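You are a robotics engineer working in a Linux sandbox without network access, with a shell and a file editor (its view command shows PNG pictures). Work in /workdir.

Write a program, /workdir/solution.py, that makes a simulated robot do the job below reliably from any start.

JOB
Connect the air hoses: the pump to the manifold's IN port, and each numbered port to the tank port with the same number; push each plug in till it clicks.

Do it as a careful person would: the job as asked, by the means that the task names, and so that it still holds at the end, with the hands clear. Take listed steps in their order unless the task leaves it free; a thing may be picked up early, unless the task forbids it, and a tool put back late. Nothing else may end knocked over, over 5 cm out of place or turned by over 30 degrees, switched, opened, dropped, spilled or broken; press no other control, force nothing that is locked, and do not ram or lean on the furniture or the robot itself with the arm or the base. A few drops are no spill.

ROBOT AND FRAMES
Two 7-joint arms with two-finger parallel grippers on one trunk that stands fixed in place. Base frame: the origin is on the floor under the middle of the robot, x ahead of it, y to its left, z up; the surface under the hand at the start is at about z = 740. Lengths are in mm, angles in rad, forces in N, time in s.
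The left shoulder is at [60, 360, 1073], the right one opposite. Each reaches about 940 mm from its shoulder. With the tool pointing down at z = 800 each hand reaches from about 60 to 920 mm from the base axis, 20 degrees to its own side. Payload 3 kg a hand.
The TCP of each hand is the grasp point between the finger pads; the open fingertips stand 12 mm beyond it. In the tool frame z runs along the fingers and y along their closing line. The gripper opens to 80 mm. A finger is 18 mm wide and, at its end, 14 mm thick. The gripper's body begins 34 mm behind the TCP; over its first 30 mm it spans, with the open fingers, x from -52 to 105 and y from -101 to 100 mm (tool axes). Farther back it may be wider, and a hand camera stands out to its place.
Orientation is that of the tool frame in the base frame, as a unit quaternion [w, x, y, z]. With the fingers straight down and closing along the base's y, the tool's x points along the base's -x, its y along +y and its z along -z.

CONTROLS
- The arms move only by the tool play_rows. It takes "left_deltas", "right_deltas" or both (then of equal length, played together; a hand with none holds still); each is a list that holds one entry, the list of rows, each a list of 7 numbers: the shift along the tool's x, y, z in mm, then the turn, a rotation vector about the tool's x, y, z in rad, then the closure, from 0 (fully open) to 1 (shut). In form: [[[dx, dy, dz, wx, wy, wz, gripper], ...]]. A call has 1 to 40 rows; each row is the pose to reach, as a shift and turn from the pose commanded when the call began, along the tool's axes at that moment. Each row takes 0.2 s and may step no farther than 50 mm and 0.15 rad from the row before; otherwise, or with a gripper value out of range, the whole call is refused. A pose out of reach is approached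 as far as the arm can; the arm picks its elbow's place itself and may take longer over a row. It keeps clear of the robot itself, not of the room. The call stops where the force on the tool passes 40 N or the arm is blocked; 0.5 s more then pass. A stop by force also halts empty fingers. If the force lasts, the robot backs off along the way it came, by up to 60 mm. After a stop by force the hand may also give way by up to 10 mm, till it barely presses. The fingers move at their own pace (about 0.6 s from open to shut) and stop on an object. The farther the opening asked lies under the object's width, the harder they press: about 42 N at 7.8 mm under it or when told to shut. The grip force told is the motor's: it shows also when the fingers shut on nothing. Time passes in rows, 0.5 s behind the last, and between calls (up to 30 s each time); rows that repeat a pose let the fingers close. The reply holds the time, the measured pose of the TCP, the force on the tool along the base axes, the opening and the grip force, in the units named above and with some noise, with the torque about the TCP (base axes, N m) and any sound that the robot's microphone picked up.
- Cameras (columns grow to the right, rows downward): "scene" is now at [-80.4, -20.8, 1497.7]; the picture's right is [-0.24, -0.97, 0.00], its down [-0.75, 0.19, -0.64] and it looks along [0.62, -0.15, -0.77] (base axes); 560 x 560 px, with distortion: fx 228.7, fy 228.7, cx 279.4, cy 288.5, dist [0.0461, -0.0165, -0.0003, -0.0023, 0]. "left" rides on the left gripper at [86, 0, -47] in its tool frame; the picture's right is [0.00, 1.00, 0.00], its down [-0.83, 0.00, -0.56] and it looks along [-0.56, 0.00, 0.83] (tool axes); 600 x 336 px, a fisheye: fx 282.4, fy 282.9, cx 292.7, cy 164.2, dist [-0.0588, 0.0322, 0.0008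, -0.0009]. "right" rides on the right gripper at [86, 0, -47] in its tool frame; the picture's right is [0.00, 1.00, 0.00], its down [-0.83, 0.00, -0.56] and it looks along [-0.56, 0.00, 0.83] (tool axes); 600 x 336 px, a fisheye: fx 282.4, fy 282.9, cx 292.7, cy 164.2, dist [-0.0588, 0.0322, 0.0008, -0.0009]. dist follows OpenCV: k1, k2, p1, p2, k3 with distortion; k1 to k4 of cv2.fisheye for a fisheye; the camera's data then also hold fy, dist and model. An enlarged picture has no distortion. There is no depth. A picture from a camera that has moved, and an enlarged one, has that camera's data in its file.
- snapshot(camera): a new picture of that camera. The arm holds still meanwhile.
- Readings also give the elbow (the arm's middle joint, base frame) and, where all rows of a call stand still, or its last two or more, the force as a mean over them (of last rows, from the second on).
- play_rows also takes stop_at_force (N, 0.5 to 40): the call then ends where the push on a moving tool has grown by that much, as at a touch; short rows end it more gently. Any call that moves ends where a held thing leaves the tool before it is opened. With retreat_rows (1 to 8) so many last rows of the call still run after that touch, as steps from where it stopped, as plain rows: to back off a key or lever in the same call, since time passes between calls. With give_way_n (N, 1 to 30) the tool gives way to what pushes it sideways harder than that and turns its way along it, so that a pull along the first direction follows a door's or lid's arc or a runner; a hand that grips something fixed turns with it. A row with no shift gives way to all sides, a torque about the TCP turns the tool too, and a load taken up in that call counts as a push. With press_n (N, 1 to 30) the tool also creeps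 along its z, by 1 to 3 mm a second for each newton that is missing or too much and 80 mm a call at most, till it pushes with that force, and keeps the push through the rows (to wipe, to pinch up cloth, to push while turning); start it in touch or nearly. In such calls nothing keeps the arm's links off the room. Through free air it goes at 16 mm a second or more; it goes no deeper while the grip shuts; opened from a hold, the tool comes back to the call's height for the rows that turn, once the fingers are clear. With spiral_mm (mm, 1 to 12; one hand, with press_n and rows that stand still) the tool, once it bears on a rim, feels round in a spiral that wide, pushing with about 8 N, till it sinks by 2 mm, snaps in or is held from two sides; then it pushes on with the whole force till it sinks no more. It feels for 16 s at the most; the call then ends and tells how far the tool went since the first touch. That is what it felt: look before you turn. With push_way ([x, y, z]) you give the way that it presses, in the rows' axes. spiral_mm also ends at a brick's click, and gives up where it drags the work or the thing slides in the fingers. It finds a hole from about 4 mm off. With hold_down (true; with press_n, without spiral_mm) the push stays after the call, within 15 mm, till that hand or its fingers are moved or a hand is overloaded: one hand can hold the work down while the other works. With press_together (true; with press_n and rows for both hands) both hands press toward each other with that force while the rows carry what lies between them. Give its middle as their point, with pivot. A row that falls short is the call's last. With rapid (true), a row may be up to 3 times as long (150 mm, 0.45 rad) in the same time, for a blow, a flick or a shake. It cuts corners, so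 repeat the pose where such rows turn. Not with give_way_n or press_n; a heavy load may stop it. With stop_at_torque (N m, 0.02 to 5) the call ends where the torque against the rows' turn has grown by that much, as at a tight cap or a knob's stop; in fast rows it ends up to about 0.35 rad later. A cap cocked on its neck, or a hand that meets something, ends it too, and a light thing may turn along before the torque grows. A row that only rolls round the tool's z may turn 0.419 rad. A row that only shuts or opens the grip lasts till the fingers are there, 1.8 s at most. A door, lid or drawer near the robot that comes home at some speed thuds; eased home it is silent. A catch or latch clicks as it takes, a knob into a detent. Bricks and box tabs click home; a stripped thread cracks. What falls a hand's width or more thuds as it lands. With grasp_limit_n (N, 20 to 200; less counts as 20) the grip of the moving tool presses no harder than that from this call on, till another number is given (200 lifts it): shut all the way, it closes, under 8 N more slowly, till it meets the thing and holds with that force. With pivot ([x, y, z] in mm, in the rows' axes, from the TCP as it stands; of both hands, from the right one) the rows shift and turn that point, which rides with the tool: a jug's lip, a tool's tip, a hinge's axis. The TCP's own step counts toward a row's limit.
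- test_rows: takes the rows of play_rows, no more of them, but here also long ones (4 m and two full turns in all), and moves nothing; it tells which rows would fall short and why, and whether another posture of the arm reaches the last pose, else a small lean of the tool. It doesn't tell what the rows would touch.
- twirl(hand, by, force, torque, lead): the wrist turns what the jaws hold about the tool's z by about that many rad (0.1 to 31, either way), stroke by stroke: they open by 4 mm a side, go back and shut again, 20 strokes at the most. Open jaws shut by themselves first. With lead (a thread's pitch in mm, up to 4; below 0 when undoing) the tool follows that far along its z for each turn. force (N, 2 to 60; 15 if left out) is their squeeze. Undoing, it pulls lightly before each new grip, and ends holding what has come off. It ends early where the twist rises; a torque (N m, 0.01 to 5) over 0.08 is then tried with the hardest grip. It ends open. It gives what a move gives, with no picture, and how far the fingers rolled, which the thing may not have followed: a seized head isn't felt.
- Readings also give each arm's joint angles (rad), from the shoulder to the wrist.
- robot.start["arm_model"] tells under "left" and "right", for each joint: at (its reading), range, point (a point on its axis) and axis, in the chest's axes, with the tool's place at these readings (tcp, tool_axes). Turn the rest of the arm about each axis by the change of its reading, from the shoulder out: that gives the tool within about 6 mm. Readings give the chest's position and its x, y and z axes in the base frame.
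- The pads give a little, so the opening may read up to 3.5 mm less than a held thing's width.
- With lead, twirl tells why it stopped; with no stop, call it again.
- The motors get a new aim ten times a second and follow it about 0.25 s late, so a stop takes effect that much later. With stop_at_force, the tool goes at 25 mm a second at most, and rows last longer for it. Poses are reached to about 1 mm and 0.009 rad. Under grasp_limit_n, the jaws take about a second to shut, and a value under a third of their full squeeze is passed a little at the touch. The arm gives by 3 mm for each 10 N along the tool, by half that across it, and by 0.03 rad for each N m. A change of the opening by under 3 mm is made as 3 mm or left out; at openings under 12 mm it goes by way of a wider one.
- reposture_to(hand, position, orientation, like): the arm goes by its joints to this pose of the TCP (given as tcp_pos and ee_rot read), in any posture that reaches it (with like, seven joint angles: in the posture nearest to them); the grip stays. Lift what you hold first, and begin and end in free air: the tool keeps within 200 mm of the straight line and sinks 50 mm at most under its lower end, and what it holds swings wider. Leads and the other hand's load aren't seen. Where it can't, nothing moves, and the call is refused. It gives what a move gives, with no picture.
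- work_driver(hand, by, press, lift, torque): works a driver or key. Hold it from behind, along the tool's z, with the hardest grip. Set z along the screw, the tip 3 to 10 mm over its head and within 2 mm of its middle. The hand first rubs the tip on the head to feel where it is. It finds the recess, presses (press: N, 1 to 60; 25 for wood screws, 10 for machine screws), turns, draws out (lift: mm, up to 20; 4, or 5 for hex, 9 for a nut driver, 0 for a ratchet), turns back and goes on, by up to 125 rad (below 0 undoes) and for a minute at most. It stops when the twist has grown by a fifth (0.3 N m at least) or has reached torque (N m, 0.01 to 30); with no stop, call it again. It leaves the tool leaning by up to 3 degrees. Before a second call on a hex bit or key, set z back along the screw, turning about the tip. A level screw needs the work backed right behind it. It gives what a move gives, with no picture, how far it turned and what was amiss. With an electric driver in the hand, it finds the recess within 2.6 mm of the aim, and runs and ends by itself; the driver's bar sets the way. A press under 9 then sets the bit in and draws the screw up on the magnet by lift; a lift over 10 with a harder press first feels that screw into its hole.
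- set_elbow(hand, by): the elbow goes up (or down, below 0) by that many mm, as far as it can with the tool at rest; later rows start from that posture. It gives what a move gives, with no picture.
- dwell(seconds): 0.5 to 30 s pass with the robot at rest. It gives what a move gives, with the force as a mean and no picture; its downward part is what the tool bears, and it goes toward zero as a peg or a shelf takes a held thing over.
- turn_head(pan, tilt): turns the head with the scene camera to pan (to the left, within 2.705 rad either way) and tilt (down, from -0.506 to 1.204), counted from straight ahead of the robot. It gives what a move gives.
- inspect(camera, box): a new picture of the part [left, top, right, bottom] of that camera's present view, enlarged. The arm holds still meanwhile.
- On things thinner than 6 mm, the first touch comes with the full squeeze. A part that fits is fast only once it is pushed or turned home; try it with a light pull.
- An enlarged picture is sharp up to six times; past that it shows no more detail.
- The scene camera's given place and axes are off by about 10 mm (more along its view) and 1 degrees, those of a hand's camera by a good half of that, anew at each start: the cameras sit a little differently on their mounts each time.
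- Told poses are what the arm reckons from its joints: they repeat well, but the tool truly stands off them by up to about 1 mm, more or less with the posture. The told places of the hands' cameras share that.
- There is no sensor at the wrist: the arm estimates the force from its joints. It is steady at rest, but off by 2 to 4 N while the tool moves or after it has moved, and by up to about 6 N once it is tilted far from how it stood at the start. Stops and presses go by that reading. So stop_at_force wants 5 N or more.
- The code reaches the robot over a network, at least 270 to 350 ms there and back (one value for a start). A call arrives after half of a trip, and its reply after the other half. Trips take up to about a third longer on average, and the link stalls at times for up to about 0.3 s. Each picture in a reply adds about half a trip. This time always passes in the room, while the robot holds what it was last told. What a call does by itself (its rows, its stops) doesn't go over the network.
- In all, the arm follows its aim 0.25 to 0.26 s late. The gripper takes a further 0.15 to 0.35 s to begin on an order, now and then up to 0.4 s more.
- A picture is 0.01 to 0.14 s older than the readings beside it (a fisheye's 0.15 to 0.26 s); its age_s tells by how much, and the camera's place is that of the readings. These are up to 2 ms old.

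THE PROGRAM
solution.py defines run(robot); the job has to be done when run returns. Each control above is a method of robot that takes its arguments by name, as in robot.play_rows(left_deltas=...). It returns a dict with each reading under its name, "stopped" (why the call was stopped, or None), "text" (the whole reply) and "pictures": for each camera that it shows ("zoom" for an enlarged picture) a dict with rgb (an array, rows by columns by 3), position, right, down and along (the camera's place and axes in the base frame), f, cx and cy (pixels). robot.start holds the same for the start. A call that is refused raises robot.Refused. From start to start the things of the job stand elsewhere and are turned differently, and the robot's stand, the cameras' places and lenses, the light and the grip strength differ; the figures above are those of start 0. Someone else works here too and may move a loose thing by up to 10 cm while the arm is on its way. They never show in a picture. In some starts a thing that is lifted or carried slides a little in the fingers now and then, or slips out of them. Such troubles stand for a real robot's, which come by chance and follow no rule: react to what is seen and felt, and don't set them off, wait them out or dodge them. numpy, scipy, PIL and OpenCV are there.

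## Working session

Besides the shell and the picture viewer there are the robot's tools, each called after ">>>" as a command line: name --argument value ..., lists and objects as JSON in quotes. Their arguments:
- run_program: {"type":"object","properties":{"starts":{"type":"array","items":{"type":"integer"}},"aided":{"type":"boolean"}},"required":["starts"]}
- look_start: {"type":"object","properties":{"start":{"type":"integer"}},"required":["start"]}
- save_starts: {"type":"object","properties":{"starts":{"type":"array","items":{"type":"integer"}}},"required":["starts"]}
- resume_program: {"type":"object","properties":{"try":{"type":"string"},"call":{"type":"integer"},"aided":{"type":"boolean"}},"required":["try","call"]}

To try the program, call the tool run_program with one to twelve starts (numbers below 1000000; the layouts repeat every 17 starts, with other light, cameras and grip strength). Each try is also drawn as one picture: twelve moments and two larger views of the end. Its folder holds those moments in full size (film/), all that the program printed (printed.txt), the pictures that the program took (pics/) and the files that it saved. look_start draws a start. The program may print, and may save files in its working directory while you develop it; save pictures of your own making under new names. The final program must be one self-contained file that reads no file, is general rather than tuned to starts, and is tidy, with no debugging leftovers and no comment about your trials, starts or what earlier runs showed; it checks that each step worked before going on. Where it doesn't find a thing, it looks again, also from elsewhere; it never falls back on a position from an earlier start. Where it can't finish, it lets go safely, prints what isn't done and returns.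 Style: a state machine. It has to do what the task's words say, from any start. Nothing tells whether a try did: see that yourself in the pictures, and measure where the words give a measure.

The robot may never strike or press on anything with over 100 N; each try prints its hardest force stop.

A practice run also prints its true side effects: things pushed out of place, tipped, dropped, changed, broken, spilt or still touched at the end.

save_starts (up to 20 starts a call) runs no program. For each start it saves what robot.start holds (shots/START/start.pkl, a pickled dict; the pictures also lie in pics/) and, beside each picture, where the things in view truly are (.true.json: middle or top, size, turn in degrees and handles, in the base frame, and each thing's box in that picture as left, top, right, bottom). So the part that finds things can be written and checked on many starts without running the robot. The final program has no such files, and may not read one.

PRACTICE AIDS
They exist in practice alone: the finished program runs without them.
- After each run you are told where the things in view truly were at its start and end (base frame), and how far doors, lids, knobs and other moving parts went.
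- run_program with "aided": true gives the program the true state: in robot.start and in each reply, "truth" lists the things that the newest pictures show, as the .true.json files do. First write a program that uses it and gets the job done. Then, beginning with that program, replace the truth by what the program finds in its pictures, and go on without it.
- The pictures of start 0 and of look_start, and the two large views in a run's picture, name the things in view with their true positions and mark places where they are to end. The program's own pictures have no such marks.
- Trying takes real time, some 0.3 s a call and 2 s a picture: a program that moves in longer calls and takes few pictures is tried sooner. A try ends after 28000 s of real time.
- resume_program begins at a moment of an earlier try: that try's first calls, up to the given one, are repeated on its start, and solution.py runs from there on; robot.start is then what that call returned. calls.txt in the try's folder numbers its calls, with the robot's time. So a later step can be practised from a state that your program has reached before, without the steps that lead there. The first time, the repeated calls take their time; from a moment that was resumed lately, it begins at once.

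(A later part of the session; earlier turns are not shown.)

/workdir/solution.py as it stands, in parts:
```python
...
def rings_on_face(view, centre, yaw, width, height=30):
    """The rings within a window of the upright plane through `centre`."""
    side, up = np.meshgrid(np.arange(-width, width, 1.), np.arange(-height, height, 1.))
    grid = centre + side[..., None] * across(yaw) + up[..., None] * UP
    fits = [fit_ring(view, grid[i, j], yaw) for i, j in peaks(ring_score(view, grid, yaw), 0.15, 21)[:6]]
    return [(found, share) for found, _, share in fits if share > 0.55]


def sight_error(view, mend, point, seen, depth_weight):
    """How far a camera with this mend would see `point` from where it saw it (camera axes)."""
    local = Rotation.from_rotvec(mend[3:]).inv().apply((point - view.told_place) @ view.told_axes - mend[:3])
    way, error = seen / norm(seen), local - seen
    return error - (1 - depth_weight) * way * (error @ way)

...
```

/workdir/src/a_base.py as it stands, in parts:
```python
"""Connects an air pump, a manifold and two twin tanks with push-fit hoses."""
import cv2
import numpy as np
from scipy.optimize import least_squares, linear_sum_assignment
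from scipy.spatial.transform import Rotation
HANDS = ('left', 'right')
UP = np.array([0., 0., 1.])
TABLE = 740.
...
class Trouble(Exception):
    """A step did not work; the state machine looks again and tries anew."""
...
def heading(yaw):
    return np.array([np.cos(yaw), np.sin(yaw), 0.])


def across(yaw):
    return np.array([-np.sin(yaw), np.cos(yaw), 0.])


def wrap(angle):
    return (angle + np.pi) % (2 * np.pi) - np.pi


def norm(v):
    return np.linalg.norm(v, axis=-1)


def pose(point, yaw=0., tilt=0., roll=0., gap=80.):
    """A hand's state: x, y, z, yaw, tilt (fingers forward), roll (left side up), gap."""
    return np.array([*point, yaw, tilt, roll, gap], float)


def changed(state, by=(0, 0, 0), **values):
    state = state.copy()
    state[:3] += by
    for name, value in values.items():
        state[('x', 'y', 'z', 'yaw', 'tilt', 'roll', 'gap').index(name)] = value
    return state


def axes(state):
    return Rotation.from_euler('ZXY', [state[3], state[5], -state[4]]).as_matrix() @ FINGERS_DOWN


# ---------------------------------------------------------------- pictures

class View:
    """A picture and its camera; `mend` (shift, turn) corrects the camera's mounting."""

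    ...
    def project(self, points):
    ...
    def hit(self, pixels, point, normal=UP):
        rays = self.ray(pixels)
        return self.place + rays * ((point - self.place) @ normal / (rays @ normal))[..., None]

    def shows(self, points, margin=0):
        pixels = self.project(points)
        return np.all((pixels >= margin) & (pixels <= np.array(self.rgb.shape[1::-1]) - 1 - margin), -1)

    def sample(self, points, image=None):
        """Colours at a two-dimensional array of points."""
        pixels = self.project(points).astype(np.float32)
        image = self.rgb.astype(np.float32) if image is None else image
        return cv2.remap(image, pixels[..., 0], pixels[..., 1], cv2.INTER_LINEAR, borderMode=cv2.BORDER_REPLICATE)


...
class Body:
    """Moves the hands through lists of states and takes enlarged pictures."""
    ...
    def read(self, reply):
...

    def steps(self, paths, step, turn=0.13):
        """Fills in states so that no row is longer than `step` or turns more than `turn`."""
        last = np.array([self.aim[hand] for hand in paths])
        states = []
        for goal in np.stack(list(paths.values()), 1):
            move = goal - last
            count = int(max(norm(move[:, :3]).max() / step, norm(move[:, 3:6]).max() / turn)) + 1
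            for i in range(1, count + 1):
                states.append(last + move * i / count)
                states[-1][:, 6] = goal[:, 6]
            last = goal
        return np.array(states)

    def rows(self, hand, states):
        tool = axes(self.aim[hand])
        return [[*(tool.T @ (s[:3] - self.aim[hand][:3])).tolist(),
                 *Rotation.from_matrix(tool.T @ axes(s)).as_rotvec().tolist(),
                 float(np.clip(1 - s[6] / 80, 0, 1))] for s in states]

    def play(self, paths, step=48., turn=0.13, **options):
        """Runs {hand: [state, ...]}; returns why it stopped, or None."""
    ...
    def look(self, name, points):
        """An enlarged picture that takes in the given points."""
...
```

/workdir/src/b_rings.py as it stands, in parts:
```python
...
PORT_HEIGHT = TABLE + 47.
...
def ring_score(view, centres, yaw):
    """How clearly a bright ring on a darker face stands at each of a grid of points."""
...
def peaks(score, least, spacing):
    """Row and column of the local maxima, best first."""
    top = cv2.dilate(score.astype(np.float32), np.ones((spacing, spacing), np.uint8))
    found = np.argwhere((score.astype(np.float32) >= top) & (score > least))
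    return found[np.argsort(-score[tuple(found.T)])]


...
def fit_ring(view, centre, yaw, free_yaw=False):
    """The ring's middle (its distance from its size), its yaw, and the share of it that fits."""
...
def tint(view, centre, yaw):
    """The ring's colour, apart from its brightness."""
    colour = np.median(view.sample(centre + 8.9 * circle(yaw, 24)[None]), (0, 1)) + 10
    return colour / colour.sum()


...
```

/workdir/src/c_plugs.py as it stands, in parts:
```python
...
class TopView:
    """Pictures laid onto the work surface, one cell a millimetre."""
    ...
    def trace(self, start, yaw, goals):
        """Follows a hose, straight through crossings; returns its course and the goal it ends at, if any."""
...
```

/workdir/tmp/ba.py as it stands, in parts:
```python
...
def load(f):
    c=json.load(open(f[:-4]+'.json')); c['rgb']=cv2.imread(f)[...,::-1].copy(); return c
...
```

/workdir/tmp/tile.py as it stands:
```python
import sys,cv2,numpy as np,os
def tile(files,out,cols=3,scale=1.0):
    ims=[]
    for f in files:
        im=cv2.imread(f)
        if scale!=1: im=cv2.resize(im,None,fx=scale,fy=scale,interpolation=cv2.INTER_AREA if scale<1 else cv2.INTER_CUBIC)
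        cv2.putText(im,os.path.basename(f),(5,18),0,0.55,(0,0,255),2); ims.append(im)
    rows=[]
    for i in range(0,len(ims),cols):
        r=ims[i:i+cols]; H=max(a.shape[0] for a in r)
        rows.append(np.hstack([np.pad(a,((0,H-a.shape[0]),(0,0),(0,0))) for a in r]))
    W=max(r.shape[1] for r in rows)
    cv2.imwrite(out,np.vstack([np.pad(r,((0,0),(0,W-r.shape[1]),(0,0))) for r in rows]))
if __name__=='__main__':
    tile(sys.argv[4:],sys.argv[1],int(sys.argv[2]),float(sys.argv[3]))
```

```bash
cd /workdir && cat > src/d_room.py <<'E'


# ---------------------------------------------------------------- devices

PORT_PITCH, TANK_PITCH = 44., 84.
# Width, depth and height of the pump, a tank and the manifold, by their number of ports.
SIZES = {1: (75, 90, 68), 2: (170, 90, 155), 5: (250, 74, 62)}


class Ring:
    """The ring round an empty port, as the scene camera sees it."""

    def __init__(self, view, centre, yaw):
        self.view, self.yaw = view, yaw
        self.sight = (centre - view.place) @ view.axes
        self.spot = view.hit(view.project(centre), UP * PORT_HEIGHT)
        self.tint = tint(view, centre, yaw)
        side, up = np.meshgrid(np.arange(-11, 11.1, 0.5), np.arange(-36, -13, 0.5))
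        self.label = view.sample(centre + side[..., None] * across(yaw) + up[..., None] * UP).min(2)

    def likeness(self, other):
        """How well the numbers under two rings agree, and their colours."""
        digits = cv2.matchTemplate(self.label, other.label[4:-4, 4:-4], cv2.TM_CCOEFF_NORMED).max()
        return digits - 0.3 * norm(self.tint - other.tint)


def find_rings(views, low, high, yaw):
    x, y = np.meshgrid(np.arange(low[0], high[0], 1.5), np.arange(low[1], high[1], 1.5))
    grid = np.stack([x, y, np.full_like(x, PORT_HEIGHT)], -1)
    found = []
    for view in views:
        for i, j in peaks(ring_score(view, grid, yaw), 0.2, 15)[:12]:
            centre, turn, share = fit_ring(view, grid[i, j], yaw, free_yaw=True)
            if share > 0.7 and view.shows(centre, 14):
                found.append((norm(view.project(centre) - view.rgb.shape[0] / 2), Ring(view, centre, turn)))
    rings = []
    for _, ring in sorted(found, key=lambda item: item[0]):
        if all(norm(ring.spot - other.spot) > 15 for other in rings):
            rings.append(ring)
    return sorted(rings, key=lambda ring: ring.spot[1])


class Port:
    def __init__(self, device, offset, ring):
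        self.device, self.offset, self.ring = device, offset, ring
        self.clicked = False

    @property
    def point(self):
        return self.device.centre + self.offset * across(self.device.yaw)

    def along(self, depth):
        """The point on the port's axis that lies `depth` inside the device's face."""
        return self.point + depth * heading(self.device.yaw)


class Device:
    """A box with a row of ports on its face; heading(yaw) leads into the ports."""

    def __init__(self, name, rings, pitch=0.):
        self.name = name
        self.ports = [Port(self, (i - (len(rings) - 1) / 2) * pitch, ring) for i, ring in enumerate(rings)]
        self.settle([(port, port.ring.spot) for port in self.ports], rings[0].yaw)

    def settle(self, sightings, yaw):
        """Takes its place from pairs of a port and where that was seen."""
        (first, a), (last, b) = sightings[0], sightings[-1]
        if first is not last:
            yaw = np.arctan2(*((b - a) * np.sign(last.offset - first.offset))[1::-1]) - np.pi / 2
        self.yaw = wrap(yaw)
        self.centre = np.mean([spot - port.offset * across(yaw) for port, spot in sightings], 0)

    def find_again(self, rings):
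        """Moves to where most of its rings are seen; returns the pairs of port and ring."""
        def matches(centre, yaw):
            return [(port, ring) for port in self.ports for ring in rings
                    if norm(ring.tint - port.ring.tint) < 0.12
                    and norm(centre + port.offset * across(yaw) - ring.spot) < 10]

        places = [(ring.spot - port.offset * across(ring.yaw), ring.yaw)
                  for port in self.ports for ring in rings if not port.clicked]
        places = [(self.centre, self.yaw)] + [p for p in places if norm(p[0] - self.centre) < 125]
        seen = matches(*max(places, key=lambda p: len(matches(*p)) - norm(p[0] - self.centre) / 200))
        if seen and max(norm(port.point - ring.spot) for port, ring in seen) > 3:
            self.settle([(port, ring.spot) for port, ring in seen], seen[0][1].yaw)
        return seen


def recognise(rings):
    """The devices, manifold first, and the pairs of ports that are to be joined."""
    def unevenness(row):
        return abs(norm(np.diff([ring.spot for ring in row], axis=0)) - PORT_PITCH).max()

    def colourfulness(ring):
        return np.ptp(ring.tint)

    if len(rings) != 10:
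        raise Trouble(f'{len(rings)} ports are in sight, not ten')
    row = min((rings[i:i + 5] for i in range(6)), key=unevenness)
    others = [ring for ring in rings if ring not in row]
    outlet = min(others, key=colourfulness)
    others.remove(outlet)
    if unevenness(row) > 6 or max(abs(norm(others[i].spot - others[i + 1].spot) - TANK_PITCH) for i in (0, 2)) > 9:
        raise Trouble('the ports in sight do not make up a manifold and two tanks')
    manifold, pump = Device('manifold', row, PORT_PITCH), Device('pump', [outlet])
    tanks = [Device('right tank', others[:2], TANK_PITCH), Device('left tank', others[2:], TANK_PITCH)]
    inlet = min(manifold.ports, key=lambda port: colourfulness(port.ring))
    numbered, tank_ports = [p for p in manifold.ports if p is not inlet], tanks[0].ports + tanks[1].ports
    pairs = linear_sum_assignment([[-a.ring.likeness(b.ring) for b in tank_ports] for a in numbered])
    links = [(numbered[i], tank_ports[j]) for i, j in zip(*pairs)] + [(inlet, pump.ports[0])]
    links = [sorted(link, key=lambda port: port.point[1]) for link in links]
    return [manifold, pump, *tanks], sorted(links, key=lambda link: -norm(link[0].point - link[1].point))


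# ---------------------------------------------------------------- room for the hands

def block(x, y, z, spacing=12):
    """Points that fill a box."""
    ranges = [np.linspace(low, high, int((high - low) / spacing) + 2) for low, high in (x, y, z)]
    return np.stack(np.meshgrid(*ranges), -1).reshape(-1, 3)


HAND_SHAPE = np.concatenate([
    block((-20, 20), (-101, 101), (-60, -34)), block((-31, 31), (-101, 101), (-110, -60), 20),
    block((-52, -29), (-45, 45), (-83, -46)), block((-50, 50), (-50, 50), (-260, -115), 30),
    [(x, y, z) for x, z in ((71, -63), (92, -50), (105, -70), (86, -83)) for y in (-14, 0, 14)]])
FINGER_SHAPE = np.array([(x, y, z) for x in (-9, 9) for z, thick in ((12, 14), (0, 16), (-17, 21)) for y in (0, thick)])
TRAVEL_HEIGHT = TABLE + 85.


class Room:
    """The row of devices, the mat before them, and what the hands must keep clear of."""

    def __init__(self, devices):
        self.devices = devices
        self.origin, self.yaw = devices[0].centre.copy(), devices[0].yaw
        self.forward, self.leftward = heading(self.yaw), across(self.yaw)
        reach = [self.side(d.centre) + sign * SIZES[len(d.ports)][0] / 2 for d in devices for sign in (-1, 1)]
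        self.span = min(reach), max(reach)
        self.mat_edge = 0.

    def front(self, points):
        """How far points lie in front of the devices' faces."""
        return (self.origin - points[..., :3]) @ self.forward

    def side(self, points):
        return (points[..., :3] - self.origin) @ self.leftward

    def point(self, front, side, height):
        front, side, height = (np.asarray(v, float)[..., None] for v in (front, side, height))
        return self.origin - front * self.forward + side * self.leftward + (height - self.origin[2]) * UP

    def ground(self, points):
        return TABLE + MAT_THICKNESS * (self.front(points) < self.mat_edge)

    def find_mat(self, view):
        """Finds the mat's front edge as the sharpest lasting change of colour."""
        fronts, sides = np.arange(110., 380), np.arange(-120., 120, 3)
        colours = np.log(view.sample(self.point(fronts[:, None], sides, TABLE + MAT_THICKNESS / 2)) + 10)
        profile = np.median(colours, 1)
        steps = [norm(np.median(profile[i - 20:i], 0) - np.median(profile[i:i + 20], 0))
                 + 0.5 * norm(profile[i - 3] - profile[i + 3]) * (np.ptp(profile[i - 12:i - 3], axis=0).max() < 0.3)
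                 * norm(np.median(profile[i - 20:i], 0) - np.median(profile[i:i + 20], 0))
                 for i in range(20, len(fronts) - 20)]
        self.mat_edge = fronts[20 + np.argmax(steps)]

    def boxes(self):
        """Middle, yaw and half sizes of the devices, the plugs in them, and the clutter beside them."""
        for device in self.devices:
            width, depth, height = SIZES[len(device.ports)]
            middle = device.centre + heading(device.yaw) * depth / 2
            yield np.r_[middle[:2], TABLE], device.yaw, (depth / 2, width / 2, height + MAT_THICKNESS)
            for port in device.ports:
                if port.clicked:
                    yield port.along(-18), device.yaw, (18, BARREL, BARREL)
        for side in (self.span[0] - 225, self.span[1] + 225):
            yield self.point(0, side, TABLE), self.yaw, (200, 200, 68)

    def clearance(self, states):
        """The least distance of the hand, in any of these states, from anything that stands."""
        clouds = []
        for state in np.reshape(states, (-1, 7)):
            finger = FINGER_SHAPE + (0, max(state[6], 12) / 2, 0)
            clouds.append(state[:3] + np.concatenate([HAND_SHAPE, finger, finger * (1, -1, 1)]) @ axes(state).T)
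        cloud = np.concatenate(clouds)
        return min((abs((cloud - middle) @ np.array([heading(yaw), across(yaw), UP]).T) - half).max(1).min()
                   for middle, yaw, half in self.boxes())

    def route(self, start, goal):
        """Five states that lead up, round and down to the goal."""
        wanted = min(15, self.clearance(start), self.clearance(goal)) - 1
        for rise, back in ((0, 0), (0, 140), (40, 140), (110, 140), (200, 220)):
            raised = [changed(s, z=max(s[2], TRAVEL_HEIGHT + rise)) for s in (start, goal)]
            backed = [changed(s, -self.forward * max(0, back - self.front(s))) for s in raised]
            path = [raised[0], backed[0], backed[1], raised[1], goal]
            if self.clearance(fill_in(start[None], np.array(path)[:, None], 15, 0.1)) >= wanted:
                return path
        raise Trouble('the hand has no free way')
E
python3 - <<'E'
s=open('/workdir/src/a_base.py').read()
old=s[s.index("    def steps(self, paths"):s.index("    def rows(self")]
new='''    def steps(self, paths, step, turn):
        return fill_in(np.array([self.aim[hand] for hand in paths]), np.stack(list(paths.values()), 1), step, turn)

'''
s=s.replace(old,new)
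s=s.replace('''

# ---------------------------------------------------------------- pictures
''','''

def fill_in(last, goals, step, turn):
    """States of one or two hands through the goals, none farther than `step` and `turn` from the last."""
    states = []
    for goal in goals:
        move = goal - last
        count = int(max(norm(move[:, :3]).max() / step, norm(move[:, 3:6]).max() / turn)) + 1
        for i in range(1, count + 1):
            states.append(last + move * i / count)
            states[-1][:, 6] = goal[:, 6]
        last = goal
    return np.array(states)


# ---------------------------------------------------------------- pictures
''')
open('/workdir/src/a_base.py','w').write(s)
E
cat > tmp/p4.py <<'E'
import pickle,glob,time
exec(''.join(open(f).read() for f in sorted(glob.glob('src/[a-d]_*.py'))))
np.set_printoptions(precision=2,suppress=True,linewidth=200)
ims=[]
for d in sorted(glob.glob('runs/017_*')):
    log=pickle.load(open(d+'/log.pkl','rb')); print(d)
    vs=[View(x) for x in log['first']]; t=time.time()
    rings=find_rings(vs,(520,-720),(950,300),0.)
    dev,links=recognise(rings); room=Room(dev); room.find_mat(vs[1])
    print(round(time.time()-t,1),[(d.name,d.centre.round(),round(d.yaw,3)) for d in dev],room.mat_edge)
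    print([[int(p.point[1]) for p in l] for l in links],np.array([np.ptp(r.tint) for r in rings]))
    print(np.array([[a.ring.likeness(b.ring) for b in dev[2].ports+dev[3].ports] for a in dev[0].ports[:4]]).ravel())
    ims.append(np.hstack([r.label for r in rings]))
cv2.imwrite('tmp/a.png',cv2.resize(np.vstack(ims),None,fx=2,fy=2)[::-1,::-1])
E
python3 tmp/p4.py
```

```text
runs/017_start10
1.8 [('manifold', array([ 789., -325.,  787.]), np.float64(0.008)), ('pump', array([ 788., -142.,  787.]), np.float64(0.018)), ('right tank', array([ 791., -554.,  787.]), np.float64(0.008)), ('left tank', array([787.,   4., 787.]), np.float64(0.008))] 227.0
[[-368, 46], [-595, -324], [-280, -37], [-511, -412], [-236, -141]] [0.35 0.34 0.35 0.3  0.35 0.39 0.01 0.01 0.39 0.29]
[0.37 0.92 0.39 0.51 0.65 0.43 0.52 0.89 0.84 0.25 0.52 0.54 0.39 0.4  0.77 0.32]
runs/017_start14
2.0 [('manifold', array([ 728., -238.,  787.]), np.float64(0.023)), ('pump', array([723., -62., 787.]), np.float64(-0.002)), ('right tank', array([ 733., -463.,  787.]), np.float64(0.023)), ('left tank', array([720.,  77., 787.]), np.float64(0.024))] 218.0
[[-281, 118], [-504, -237], [-193, 34], [-420, -325], [-150, -61]] [0.36 0.37 0.38 0.32 0.35 0.39 0.01 0.01 0.4  0.29]
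[0.35 0.87 0.36 0.5  0.57 0.33 0.45 0.81 0.76 0.18 0.43 0.47 0.3  0.35 0.68 0.25]
runs/017_start2
1.9 [('manifold', array([ 768., -235.,  787.]), np.float64(-0.001)), ('pump', array([768., -54., 787.]), np.float64(0.006)), ('right tank', array([ 768., -464.,  787.]), np.float64(-0.001)), ('left tank', array([768.,  91., 787.]), np.float64(-0.002))] 224.0
[[-279, 132], [-506, -235], [-191, 48], [-422, -323], [-147, -53]] [0.38 0.33 0.33 0.32 0.38 0.43 0.04 0.03 0.44 0.3 ]
[0.35 0.92 0.37 0.49 0.62 0.37 0.48 0.87 0.77 0.21 0.45 0.49 0.33 0.37 0.7  0.26]
runs/017_start3
1.8 [('manifold', array([ 729., -228.,  787.]), np.float64(-0.029)), ('pump', array([734., -49., 787.]), np.float64(-0.024)), ('right tank', array([ 723., -453.,  787.]), np.float64(-0.028)), ('left tank', array([738.,  93., 787.]), np.float64(-0.029))] 223.0
[[-272, 134], [-495, -228], [-184, 50], [-411, -316], [-140, -49]] [0.32 0.38 0.39 0.33 0.32 0.35 0.03 0.03 0.35 0.3 ]
[0.4  0.85 0.44 0.55 0.53 0.37 0.47 0.72 0.71 0.23 0.45 0.44 0.33 0.33 0.67 0.23]
runs/017_start7
1.9 [('manifold', array([ 737., -235.,  787.]), np.float64(-0.015)), ('pump', array([740., -59., 787.]), np.float64(-0.024)), ('right tank', array([ 734., -459.,  787.]), np.float64(-0.015)), ('left tank', array([742.,  81., 787.]), np.float64(-0.014))] 219.0
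[[-279, 122], [-500, -235], [-191, 38], [-416, -323], [-147, -58]] [0.39 0.32 0.33 0.31 0.37 0.42 0.04 0.04 0.42 0.29]
[0.3  0.82 0.34 0.46 0.51 0.31 0.39 0.76 0.75 0.16 0.4  0.46 0.35 0.36 0.75 0.28]
runs/017_start8
2.0 [('manifold', array([ 735., -256.,  787.]), np.float64(0.01)), ('pump', array([733., -76., 787.]), np.float64(0.015)), ('right tank', array([ 737., -481.,  787.]), np.float64(0.01)), ('left tank', array([732.,  67., 787.]), np.float64(0.01))] 223.0
[[-299, 108], [-523, -255], [-211, 24], [-439, -343], [-167, -76]] [0.34 0.36 0.36 0.31 0.34 0.38 0.01 0.01 0.39 0.29]
[0.39 0.91 0.4  0.52 0.6  0.41 0.5  0.83 0.82 0.25 0.52 0.54 0.38 0.4  0.78 0.3 ][ WARN:0@12.319] global loadsave.cpp:1063 imwrite_ Unsupported depth image for selected encoder is fallbacked to CV_8U.
```

```bash
cd /workdir && python3 - <<'E'
s=open('/workdir/src/d_room.py').read()
old=s[s.index("        profile = np.median(colours, 1)"):s.index("    def boxes(self)")]
new='''        profile = median_filter(np.median(colours, 1), (21, 1), mode='nearest')
        steps = [norm(profile[i - 8:i].mean(0) - profile[i:i + 8].mean(0)) for i in range(8, len(fronts) - 8)]
        self.mat_edge = fronts[8 + np.argmax(steps)]

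'''
s=s.replace(old,new)
open('/workdir/src/d_room.py','w').write(s)
s=open('/workdir/src/a_base.py').read()
s=s.replace("from scipy.optimize","from scipy.ndimage import median_filter\nfrom scipy.optimize")
open('/workdir/src/a_base.py','w').write(s)
E
python3 tmp/p4.py 2>/dev/null | grep -o '\] [0-9.]*$'
cat > src/e_job.py <<'E'


# ---------------------------------------------------------------- the job

REST = {'left': pose((450, 400, 1050), gap=26), 'right': pose((600, -400, 1050), gap=26)}
# The hand holds a plug level with its fingers tilted forward, so that it stays clear of the devices.
GRIP_TILT, GRIP_SPOT, GRIP_GAP = 0.58, -10.5, 26.
FINGER_DROP = 15.3
SEATED = NOSE - SHOULDER
TWIST = 0.26
MOST_TROUBLES = 25


def cube(centre, half):
    return centre + half * np.concatenate([np.eye(3), -np.eye(3)])


class Job:
    """A state machine: each state is a method that returns the next one."""

    def __init__(self, robot):
        self.robot, self.body = robot, Body(robot)
        self.room, self.links = None, []
        self.hoses, self.mate, self.top = [], None, None
        self.plug = self.port = self.nose = None
        self.troubles = self.spreads = 0

    def run(self):
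        state = self.find_devices
        while state:
            try:
                state = state()
            except (Trouble, self.robot.Refused) as trouble:
                print(f'{state.__name__}: {trouble}')
                self.troubles += 1
                state = self.recover

    # ------------------------------------------------------------ moving and looking

    def move(self, paths, **options):
        why = self.body.play(paths, **options)
        if why:
            raise Trouble(why)

    def travel(self, goals, **options):
        """Takes the hands to their goals by ways that are clear."""
        body = self.body
        self.move({hand: self.room.route(body.aim[hand], goal) for hand, goal in goals.items()}, **options)
        for hand, goal in goals.items():
            if norm(body.now[hand][:3] - goal[:3]) > 6 or norm(body.now[hand][3:6] - goal[3:6]) > 0.06:
                body.aim[hand] = changed(body.now[hand], gap=goal[6])
                raise Trouble(f'the {hand} hand fell short of its goal')

    def reaches(self, hand, goal):
        """Whether the hand has room at this goal and the arm gets there."""
        if self.room.clearance(goal) < 4:
            return False
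        states = self.body.steps({hand: self.room.route(self.body.aim[hand], goal)}, 200, 0.6)[:, 0]
        return 'fall short' not in self.robot.test_rows(**{hand + '_deltas': [self.body.rows(hand, states)]})['text']

    def settle(self, goal):
        """Brings the right hand's measured place close to the goal, and to rest."""
        for _ in range(3):
            miss = goal[:3] - self.body.now['right'][:3]
            self.move({'right': [changed(self.body.aim['right'], 0.8 * miss)] * 2})
            if norm(goal[:3] - self.body.now['right'][:3]) < 0.35:
                break

    def park(self):
        goals = {hand: REST[hand] for hand in HANDS if norm(self.body.aim[hand][:6] - REST[hand][:6]) > 0.01}
        if goals and self.room:
            self.travel(goals)
        elif goals:
            self.move({hand: [goal] for hand, goal in goals.items()})

    def scene_views(self, low, high):
        """Three enlarged pictures that cover this part of the table."""
        xs = np.clip([low[0], high[0]], 280, None)
        edges = np.linspace(low[1], high[1], 4)
        return [self.body.look('scene', [(x, y, TABLE + 10) for x in xs for y in (a, b)])
                for a, b in zip(edges, edges[1:])]

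    def look_from(self, target, yaw, tilt, roll, distance, size):
        """A picture of the target from the right hand, which keeps farther off where it has no room."""
        place, turn = self.body.mount['right']
        state = pose((0, 0, 0), yaw, tilt, roll, GRIP_GAP)
        for distance in distance + np.arange(0, 200, 20):
            state[:3] = target - axes(state) @ (place + turn[:, 2] * distance)
            if self.room.clearance(state) > 18 and state[2] > TABLE + 50:
                break
        self.travel({'right': state})
        self.move({'right': [state]})
        return self.body.look('right', cube(target, size))

    # ------------------------------------------------------------ finding the devices

    def find_devices(self):
        self.park()
        self.robot.turn_head(pan=0.12 * (0, 1, -1)[self.troubles % 3], tilt=0.85)
        self.body.lens['scene'] = self.robot.snapshot(camera='scene')['pictures']['scene']
        self.body.mend = {camera: np.zeros(6) for camera in self.body.mend}
        wider = 100 * min(self.troubles, 2)
        low, high = (480 - wider, -700 - wider), (1000 + wider, 280 + wider)
        devices, links = recognise(find_rings(self.scene_views(low, high), low, high, 0.))
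        self.room = Room(devices)
        self.calibrate_hand_camera(devices[0])
        self.calibrate_scene_camera(devices)
        self.room, self.links = Room(devices), links
        return self.survey

    def calibrate_hand_camera(self, manifold):
        """Looks at the manifold's rings from several sides; solves for the camera's mounting and their place."""
        sightings = []
        for turn, tilt, roll, distance in ((0, 0, 0, 240), (0.8, 0.3, 0, 240), (0, 0.45, 0.6, 220),
                                           (0, 0.58, 0, 190), (0, 0.45, -0.6, 220), (-0.8, 0.3, 0, 240)):
            view = self.look_from(manifold.centre, manifold.yaw + turn, tilt, roll, distance, 112)
            rings = sorted((ring for ring, _ in rings_on_face(view, manifold.centre, manifold.yaw, 130, 40)),
                           key=lambda ring: ring[1])
            if len(rings) == len(manifold.ports):
                sightings += [(view, port.offset, (ring - view.place) @ view.axes)
                              for port, ring in zip(manifold.ports, rings)]
        if len(sightings) < 20:
            raise Trouble('the hand camera does not see the manifold\'s ports')

        def misfit(x):
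            errors = [sight_error(view, x[:6], x[6:9] + offset * across(x[9]), sight * x[10], 0.3)
                      for view, offset, sight in sightings]
            return np.r_[np.ravel(errors), x[:3] / 30, x[3:6] * 20, x[8] - PORT_HEIGHT]

        fit = least_squares(misfit, np.r_[np.zeros(6), manifold.centre, manifold.yaw, 1], loss='soft_l1', f_scale=0.3)
        if np.std(fit.fun) > 1:
            raise Trouble('the views of the manifold disagree')
        self.body.mend['right'], manifold.centre, manifold.yaw = fit.x[:6], fit.x[6:9], fit.x[9]

    def calibrate_scene_camera(self, devices):
        """Mends the scene camera's mounting so that it sees the manifold where the hand found it."""
        def misfit(mend):
            errors = [sight_error(port.ring.view, mend, port.point, port.ring.sight, 0.02) for port in devices[0].ports]
            return np.r_[np.ravel(errors) / 0.3, mend[:3] / (10, 10, 25), mend[3:] / 0.017]

        fit = least_squares(misfit, np.zeros(6), x_scale=[1, 1, 1, 0.001, 0.001, 0.001])
        if norm(fit.fun) > 10:
            raise Trouble('the cameras disagree on the manifold\'s place')
        self.body.mend['scene'] = fit.x
        for device in devices[1:]:
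            for port in device.ports:
                view = View(port.ring.view.data, fit.x)
                port.ring = Ring(view, view.place + view.axes @ port.ring.sight, port.ring.yaw)
            device.settle([(port, port.ring.spot) for port in device.ports], device.ports[0].ring.yaw)

    # ------------------------------------------------------------ taking stock

    def survey(self):
        """Looks at the whole work and picks the next step."""
        room = self.room
        self.park()
        corners = room.point([[-110], [470]], [room.span[0] - 110, room.span[1] + 70], TABLE).reshape(-1, 3)
        low, high = corners.min(0), corners.max(0)
        views = self.scene_views(low, high)
        if not room.mat_edge:
            room.find_mat(views[1])
        rings = find_rings(views, (high[0] - 250, low[1]), high, room.yaw)
        for device in room.devices:
            for port, ring in device.find_again(rings):
                port.clicked = False
                rings.remove(ring)
        undone = [link for link in self.links if not all(port.clicked for port in link)]
        if not undone:
            return None
        begun = [link for link in undone if any(port.clicked for port in link)]
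        link = (begun or undone)[0]
        anchor = next((port for port in link if port.clicked), None)
        self.top = TopView(views, low, high, room.ground)
        self.sort_hoses(anchor, 2 * len(undone) - len(begun))
        self.port = next(port for port in link if not port.clicked)
        if anchor:
            self.plug = self.mate
        elif self.hoses:
            self.plug = self.hoses[0][0]
        else:
            self.plug = None
        if self.plug is None:
            raise Trouble('the next plug is not in sight')
        return self.spread if self.crowded() else self.pick

    def sort_hoses(self, anchor, expected):
        """Pairs the loose plugs into hoses, rearmost first, and finds the one whose other end is in `anchor`."""
        room, top, eye = self.room, self.top, self.top.views[0]
        seated = [port for device in room.devices for port in device.ports if port.clicked]
        tails = [eye.hit(eye.project(port.along(TAIL - SHOULDER)), UP * (TABLE + 8)) for port in seated]
        plugs = top.plugs(lambda spot: room.front(np.r_[spot, 0]) > 0 and all(norm(spot - t[:2]) > 15 for t in tails))
        plugs = plugs[:expected]
        ends = [plug.tail for plug in plugs] + ([tails[seated.index(anchor)]] if anchor else [])
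        score = np.zeros((len(ends), len(ends)))
        for i, plug in enumerate(plugs):
            plug.course, j = top.trace(plug.tail, plug.yaw + np.pi, ends)
            if j not in (None, i):
                score[i, j] += 1 if abs(4 * len(plug.course) - HOSE_LENGTH) < 60 else 0.3
        for hose in self.hoses:
            near = [[i for i, plug in enumerate(plugs) if norm(plug.centre - old.centre) < 15] for old in hose]
            if all(near):
                score[near[0][0], near[1][0]] += 1.5
        score += score.T
        free, pairs = set(range(len(ends))), []
        for i, j in sorted(np.argwhere(score >= 1).tolist(), key=lambda pair: -score[tuple(pair)]):
            if i != j and {i, j} <= free:
                free -= {i, j}
                pairs.append((min(i, j), max(i, j)))
        if len(free) == 2 and len(plugs) == expected:
            pairs.append(sorted(free))
        self.mate = next((plugs[i] for i, j in pairs if j == len(plugs)), None)
        self.hoses = [sorted((plugs[i], plugs[j]), key=lambda plug: room.side(plug.centre))
                      for i, j in pairs if j < len(plugs)]
        self.hoses.sort(key=lambda hose: room.front(hose[0].centre + hose[1].centre - room.origin))

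    # ------------------------------------------------------------ making room

    def crowded(self):
        """The frontmost hose that has yet to be drawn out to its lane, with that lane."""
        if any(port.clicked for link in self.links for port in link) or self.spreads > 8:
            return None
        edge = self.room.mat_edge
        lanes = (122, 178, edge + 50, edge + 105, edge + 160)
        for hose, lane in list(zip(self.hoses, lanes))[::-1]:
            if min(self.room.front(plug.centre) for plug in hose) < lane - 22:
                return hose, lane
        return None

    def top_grip(self, hand, plug):
        """A grip on the plug from straight above, or None where there is no room for one."""
        yaws = self.room.yaw + wrap(plug.yaw + np.array([0, np.pi]) - self.room.yaw)
        for yaw in sorted(yaws, key=lambda yaw: -np.sin(yaw) * (plug.centre[1] - 90 if hand == 'left' else 1)):
            grip = pose(plug.centre - 1.5 * heading(plug.yaw) + 8.5 * UP, yaw, gap=GRIP_GAP)
            if self.reaches(hand, grip):
                return grip
        return None

    def spread(self):
        hose, lane = self.crowded()
        self.spreads += 1
        plugs = dict(zip(('right', 'left'), hose))
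        grips = {hand: self.top_grip(hand, plug) for hand, plug in plugs.items()}
        if any(grip is None for grip in grips.values()):
            self.rake({hand: plug.course[min(20, len(plug.course) - 1)] for hand, plug in plugs.items()}, lane)
            return self.survey
        goals = {}
        for hand, plug in plugs.items():
            turn = wrap(self.room.yaw + (np.pi / 2 if hand == 'left' else -np.pi / 2) - plug.yaw)
            goals[hand] = pose(self.room.point(lane, self.room.side(grips[hand]), 0), grips[hand][3] + turn, gap=0)
        self.carry(grips, goals)
        return self.survey

    def carry(self, grips, goals):
        """Takes plugs from above and lays them down at their goals."""
        self.travel({hand: changed(grip, 20 * UP) for hand, grip in grips.items()})
        self.move({hand: [grip] for hand, grip in grips.items()}, step=5, stop_at_force=15)
        self.move({hand: [changed(grip, gap=0)] for hand, grip in grips.items()})
        for hand in grips:
            self.check_hold(hand)
        paths = {}
        for hand, goal in goals.items():
            down = changed(goal, z=grips[hand][2] + self.room.ground(goal) - self.room.ground(grips[hand]) + 1.5)
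            paths[hand] = [changed(grips[hand], 30 * UP, gap=0), changed(down, 30 * UP), changed(down, 8 * UP), down,
                           changed(down, gap=GRIP_GAP), changed(down, 45 * UP, gap=GRIP_GAP)]
        self.move(paths, step=30)

    def rake(self, spots, lane):
        """Sets open fingers behind a hose that lies close to the devices, and draws it forward."""
        room, starts, paths = self.room, {}, {}
        for hand, spot in spots.items():
            spot = np.r_[spot[:2], 0]
            start = pose(room.point(room.front(spot) - 17, room.side(spot), TABLE + 21.5), room.yaw, 0.48, gap=80)
            while room.clearance(start) < 3 and room.front(start) < room.front(spot) - 6:
                start = changed(start, -room.forward)
            end = changed(start, room.forward * (room.front(start) - lane + 7))
            starts[hand], paths[hand] = start, [end, changed(end, 4 * room.forward), changed(end, 4 * room.forward + 40 * UP)]
        self.travel({hand: changed(start, 15 * UP) for hand, start in starts.items()})
        self.move({hand: [start] for hand, start in starts.items()}, step=4, stop_at_force=15)
        self.move(paths, step=12)

    def check_hold(self, hand='right'):
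        if not 9.5 < self.body.now[hand][6] < 14:
            raise Trouble(f'no plug is in the {hand} hand')

    # ------------------------------------------------------------ picking a plug up

    def plug_grip(self, plug):
        yaw = self.room.yaw + 1.1 + wrap(plug.yaw - self.room.yaw - 1.1)
        point = plug.centre + GRIP_SPOT * heading(yaw)
        return pose((*point[:2], self.room.ground(point) + FINGER_DROP + 1.5), yaw, GRIP_TILT, gap=GRIP_GAP)

    def pick(self):
        room, body = self.room, self.body
        grip = self.plug_grip(self.plug)
        if not self.reaches('right', grip):
            return self.free_plug
        view = self.look_from(self.plug.centre, grip[3], -0.3, 0, 150, 60)
        top = TopView([view], self.plug.centre - 80, self.plug.centre + 80, room.ground)
        near = [plug for plug in top.plugs() if norm(plug.centre - self.plug.centre) < 15]
        if not near:
            raise Trouble('the plug is not where it was')
        plug = near[0]
        grip = self.plug_grip(plug)
        self.travel({'right': changed(grip, 10 * UP)})
        self.settle(changed(grip, 10 * UP))
        if not body.play({'right': [changed(body.aim['right'], -17 * UP)]}, step=1.5, stop_at_force=5):
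            raise Trouble('the fingers met no ground')
        ground = body.now['right'][2] - FINGER_DROP
        if ground > room.ground(plug.centre) + 2.5:
            raise Trouble('something lies under the hand')
        self.move({'right': [changed(body.aim['right'], z=ground + FINGER_DROP + 1.5)]})
        self.settle(changed(grip, z=ground + FINGER_DROP + 1.5))
        self.move({'right': [changed(body.aim['right'], gap=0)] * 3})
        self.check_hold()
        now = body.now['right']
        nose = np.r_[plug.centre[:2], ground + BARREL] + NOSE * heading(plug.yaw)
        self.nose = (nose - now[:3]) @ axes(now) * (1, 0, 1)
        self.held_view('ground')
        return self.sight_port

    def free_plug(self):
        print('free plug not written')
        return self.give_up

    def held_view(self, tag):
        now = self.body.now['right']
        return self.body.look('right', cube(now[:3] + axes(now) @ self.nose - 34 * heading(now[3]), 10))

    # ------------------------------------------------------------ pushing it in

    def nose_at(self, point, roll=0.):
        """The hand's state with the plug's nose at this point, in line with the port."""
        state = pose(point, self.port.device.yaw, GRIP_TILT, roll, gap=0)
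        return changed(state, -axes(state) @ self.nose)

    def sight_port(self):
        """Looks past the held plug at the port."""
        port, body = self.port, self.body
        other = next(p for link in self.links if port in link for p in link if p is not port)
        side = np.sign(self.room.side(other.point) - self.room.side(port.point))
        stand = self.nose_at(port.along(-15) + 50 * side * across(port.device.yaw) + 22 * UP)
        self.travel({'right': stand}, step=30)
        self.move({'right': [stand]})
        self.check_hold()
        view = body.look('right', cube(port.point, 25))
        rings = [ring for ring, _ in rings_on_face(view, port.point, port.device.yaw, 20, 20)]
        if not rings:
            raise Trouble('the port is not where it was')
        self.held_view('port')
        self.seen = rings[0] - port.point
        port.device.centre = port.device.centre + rings[0] - port.point
        return self.push

    def push(self):
        """Pushes the plug home, twisting it to and fro so that the push stays too light to shift the device."""
        port, body = self.port, self.body
        way = heading(port.device.yaw)
        lean = max((0, 0.12, -0.12, 0.24, -0.24), key=lambda lean: min(5, self.room.clearance(
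            [self.nose_at(port.along(SEATED - 6), lean + sign * TWIST) for sign in (1, -1)])))
        self.move({'right': [self.nose_at(port.along(-12) + 22 * UP), self.nose_at(port.along(-8), lean)]}, step=20)
        self.settle(self.nose_at(port.along(-3), lean))
        self.held_view('aligned')
        offset = body.aim['right'][:3] - self.nose_at(port.along(-3), lean)[:3]
        rest, depth = body.force['right'] @ way, -3.
        feed = 1. if len(port.device.ports) > 1 else 0.6
        for _ in range(40):
            load = rest - body.force['right'] @ way
            step = feed * np.clip((9 - load) / 4, 0, 1)
            swing = (0.5, 1, 0.5, 0, -0.5, -1, -0.5, 0)
            self.move({'right': [self.nose_at(port.along(depth + step * (i + 1) / 8) + offset, lean + TWIST * s)
                                 for i, s in enumerate(swing)]}, turn=0.14)
            depth += step
            now = body.now['right']
            miss = now[:3] + axes(now) @ self.nose - port.point
            self.note_push(depth, miss, load)
            if 'snap' in body.heard:
                port.clicked = True
                return self.release
            if miss @ way > SEATED + 5:
                break
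        raise Trouble('the plug did not click')

    def release(self):
        now = changed(self.body.now['right'], gap=0)
        self.nose = None
        away = changed(now, 45 * UP - 15 * heading(now[3]), gap=GRIP_GAP)
        self.move({'right': [now, changed(now, gap=GRIP_GAP), away, changed(away, 10 * UP, roll=0)]}, step=20)
        return self.survey

    # ------------------------------------------------------------ when a step fails

    def recover(self):
        return self.give_up

    def give_up(self):
        print('not done')
        return None


def run(robot):
    Job(robot).run()
E
cat > src/z_debug.py <<'E'


# ======================================================== debugging only
import pickle
np.set_printoptions(precision=1, suppress=True, linewidth=250)
class Dbg(Job):
    def __init__(self, robot):
        self.log = []; self.f = open('log.txt', 'w'); self.truth = None
        insp = robot.inspect
        def inspect(**k):
            r = insp(**k); self.truth = r.get('truth'); return r
        try: robot.inspect = inspect
        except Exception as e: print('no wrap', e)
        super().__init__(robot)
        for name in ('survey','spread','pick','sight_port','push','release','free_plug','recover','find_devices'):
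            setattr(self, name, self.wrap(name, getattr(self, name)))
    def say(self, *a):
        print(*[np.round(x, 2) if isinstance(x, (float, np.floating)) else x for x in a], file=self.f, flush=True)
    def wrap(self, name, fn):
        def g():
            self.say('>>', name, self.body.reply['t'])
            try: r = fn()
            except Exception as e:
                self.say('!!', repr(e), self.body.now['right'], self.body.force['right']); raise
            if name == 'find_devices':
                self.say('mend', *[np.r_[m[:3], np.degrees(m[3:])] for m in self.body.mend.values()], [(d.centre, round(np.degrees(d.yaw), 1)) for d in self.room.devices])
            if name == 'survey':
                f = lambda p: p and (int(self.room.front(p.centre)), int(self.room.side(p.centre)), int(np.degrees(p.yaw)))
                self.say('hoses', [[f(p) for p in h] for h in self.hoses], 'mate', f(self.mate), np.array(self.body.reply['right_joint angles']))
            if name == 'sight_port': self.say('seen', self.seen, self.port.device.name, self.port.offset)
            return r
        g.__name__ = name
        return g
    def held_view(self, tag):
        v = super().held_view(tag); now = self.body.now['right']
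        t = [t for t in self.truth or [] if t['name'] == 'hose plug' and norm(np.array(t['centre']) - now[:3]) < 30]
        self.log.append(dict(tag=tag, data=v.data, mend=self.body.mend['right'], now=now, nose=self.nose, truth=self.truth, port=self.port.point, yaw=self.port.device.yaw))
        if t: self.say(tag, 'plug true - model', np.array(t[0]['centre']) - (now[:3] + axes(now) @ self.nose - 20 * heading(now[3])), t[0]['tilt'], now[6])
        pickle.dump(self.log, open('log.pkl', 'wb'))
        return v
    def note_push(self, depth, miss, load):
        b = self.body; y = self.port.device.yaw
        dev = [t['centre'][:2] + [t['yaw']] for t in b.reply.get('truth', []) if 'hose' not in t['name'] and norm(np.array(t['centre'][:2]) - self.port.device.centre[:2]) < 70]
        self.say('   ', depth, np.array([miss @ heading(y), miss @ across(y), miss[2]]), load, b.force['right'], dev, b.heard)
def run(robot):
    Dbg(robot).run()
E
cat > mk.sh <<'E'
#!/bin/bash
cd /workdir; if [ "$1" = final ]; then cat src/[a-y]_*.py > solution.py; else cat src/[a-z]_*.py > solution.py; fi; python3 -m pyflakes solution.py 2>/dev/null; python3 -c "import ast;ast.parse(open('solution.py').read())"
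E
chmod +x mk.sh; ./mk.sh
```

```text
] 232.0
] 222.0
] 228.0
] 226.0
] 222.0
] 227.0
```

>>> run_program --starts '[0,2]' --aided true

```text
start 0: the program ran to its end; ended at 36 s after 24 calls; force stops 0; side effects: none; picture: runs/019_start0/film.png
truly, at the start (base frame, mm): green air hose middle [687.0, -126.0, 748.0]; hose plug middle [685.0, 144.0, 751.0], turned -164.0 degrees; hose plug middle [688.0, -395.0, 752.0], turned -32.0 degrees; green air hose middle [649.0, -226.0, 748.0]; hose plug middle [648.0, 44.0, 751.0], turned -164.0 degrees; hose plug middle [651.0, -495.0, 752.0], turned -32.0 degrees; green air hose middle [611.0, -126.0, 748.0]; hose plug middle [609.0, 143.0, 751.0], turned -164.0 degrees; hose plug middle [612.0, -395.0, 751.0], turned -9.0 degrees; green air hose middle [573.0, -226.0, 748.0]; hose plug middle [572.0, 43.0, 751.0], turned -156.0 degrees; hose plug middle [575.0, -496.0, 751.0], turned -9.0 degrees; green air hose middle [535.0, -126.0, 748.0]; hose plug middle [533.0, 143.0, 751.0], turned -155.0 degrees; hose plug middle [536.0, -396.0, 751.0], turned -9.0 degrees; blue and yellow twin tank middle [784.0, -450.0, 822.0], turned -90.0 degrees
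truly, at the end (base frame, mm): green air hose middle [687.0, -126.0, 748.0]; hose plug middle [685.0, 144.0, 751.0], turned -164.0 degrees; hose plug middle [688.0, -395.0, 752.0], turned -32.0 degrees; green air hose middle [649.0, -226.0, 748.0]; hose plug middle [648.0, 44.0, 751.0], turned -164.0 degrees; hose plug middle [651.0, -495.0, 752.0], turned -32.0 degrees; green air hose middle [611.0, -126.0, 748.0]; hose plug middle [609.0, 143.0, 751.0], turned -164.0 degrees; hose plug middle [612.0, -395.0, 751.0], turned -9.0 degrees; green air hose middle [573.0, -226.0, 748.0]; hose plug middle [572.0, 43.0, 751.0], turned -156.0 degrees; hose plug middle [575.0, -496.0, 751.0], turned -9.0 degrees; green air hose middle [535.0, -126.0, 748.0]; hose plug middle [533.0, 143.0, 751.0], turned -155.0 degrees; hose plug middle [536.0, -396.0, 751.0], turned -9.0 degrees; air manifold middle [772.0, -223.0, 776.0], turned -90.0 degrees
find_devices: the hand camera does not see the manifold's ports
not done

start 2: the program crashed; ended at 41 s after 28 calls; force stops 0; side effects: none; picture: runs/019_start2/film.png
truly, at the start (base frame, mm): green air hose middle [727.0, -130.0, 748.0]; hose plug middle [727.0, 140.0, 751.0], turned -101.0 degrees; hose plug middle [727.0, -399.0, 751.0], turned -6.0 degrees; green air hose middle [689.0, -230.0, 748.0]; hose plug middle [689.0, 40.0, 751.0], turned -95.0 degrees; hose plug middle [689.0, -499.0, 751.0], turned -5.0 degrees; green air hose middle [651.0, -130.0, 748.0]; hose plug middle [651.0, 140.0, 751.0], turned -129.0 degrees; hose plug middle [651.0, -399.0, 751.0], turned -4.0 degrees; green air hose middle [613.0, -230.0, 748.0]; hose plug middle [613.0, 40.0, 751.0], turned -30.0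 degrees; hose plug middle [613.0, -499.0, 751.0], turned -5.0 degrees; green air hose middle [575.0, -130.0, 748.0]; hose plug middle [575.0, 140.0, 751.0], turned -30.0 degrees; hose plug middle [575.0, -399.0, 751.0], turned -5.0 degrees; green and red twin tank middle [822.0, 95.0, 822.0], turned -90.0 degrees
truly, at the end (base frame, mm): green air hose middle [727.0, -130.0, 748.0]; hose plug middle [727.0, 140.0, 751.0], turned -101.0 degrees; hose plug middle [727.0, -399.0, 751.0], turned -6.0 degrees; green air hose middle [689.0, -230.0, 748.0]; hose plug middle [689.0, 40.0, 751.0], turned -95.0 degrees; hose plug middle [689.0, -499.0, 751.0], turned -5.0 degrees; green air hose middle [651.0, -130.0, 748.0]; hose plug middle [651.0, 140.0, 751.0], turned -129.0 degrees; hose plug middle [651.0, -399.0, 751.0], turned -4.0 degrees; green air hose middle [613.0, -230.0, 748.0]; hose plug middle [613.0, 40.0, 751.0], turned -30.0 degrees; hose plug middle [613.0, -499.0, 751.0], turned -5.0 degrees; green air hose middle [575.0, -130.0, 748.0]; hose plug middle [575.0, 140.0, 751.0], turned -30.0 degrees; hose plug middle [575.0, -399.0, 751.0], turned -5.0 degrees; blue and yellow twin tank middle [822.0, -455.0, 822.0], turned -90.0 degrees
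Traceback (most recent call last):
  File "solution.py", line 1064, in run
    Dbg(robot).run()
    ~~~~~~~~~~~~~~^^
  File "solution.py", line 649, in run
    state = state()
  File "solution.py", line 1040, in g
    try: r = fn()
             ~~^^
  File "solution.py", line 791, in survey
    self.sort_hoses(anchor, 2 * len(undone) - len(begun))
    ~~~~~~~~~~~~~~~^^^^^^^^^^^^^^^^^^^^^^^^^^^^^^^^^^^^^^
  File "solution.py", line 808, in sort_hoses
    plugs = top.plugs(lambda spot: room.front(np.r_[spot, 0]) > 0 and all(norm(spot - t[:2]) > 15 for t in tails))
  File "solution.py", line 388, in plugs
    for spot, yaw in [end for end in self.hose_ends() if allowed(end[0])][:40]:
                                     ~~~~~~~~~~~~~~^^
  File "solution.py", line 371, in hose_ends
    spots = np.argwhere(self.green[::2, ::2] > 0.5) * 2 + self.low
            ~~~~~~~~~~~~~~~~~~~~~~~~~~~~~~~~~~~~~~~~~~~~^~~~~~~~~~
ValueError: operands could not be broadcast together with shapes (5003,2) (3,)
```

```bash
cd /workdir && cat runs/019_start2/log.txt; ls runs/019_start0/pics | grep png | tr '\n' ' '; python3 tmp/tile.py tmp/a.png 3 0.6 $(ls runs/019_start0/pics/*zoom.png | tail -n 9)
```

```text
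>> find_devices 0.0
mend [-1.4 -2.1 14.3  0.3 -0.1 -0.2] [  4.3   6.2 -10.1   0.4   0.3   0. ] [0. 0. 0. 0. 0. 0.] [(array([ 776.4, -229.7,  788.4]), np.float64(0.2)), (array([777.5, -49.9, 787. ]), np.float64(0.0)), (array([ 778.8, -457.8,  787. ]), np.float64(0.2)), (array([777.1,  93.5, 787. ]), np.float64(0.2))]
>> survey 35.7
!! ValueError('operands could not be broadcast together with shapes (5003,2) (3,) ') [ 600.2 -400.1 1049.9    0.    -0.     0.    25.8] [-0.8 -0.1  0.5]
000_left.png 000_right.png 000_scene.png 003_scene.png 004_zoom.png 005_zoom.png 006_zoom.png 010_zoom.png 014_zoom.png 017_zoom.png 021_zoom.png 025_zoom.png 029_zoom.png 
```

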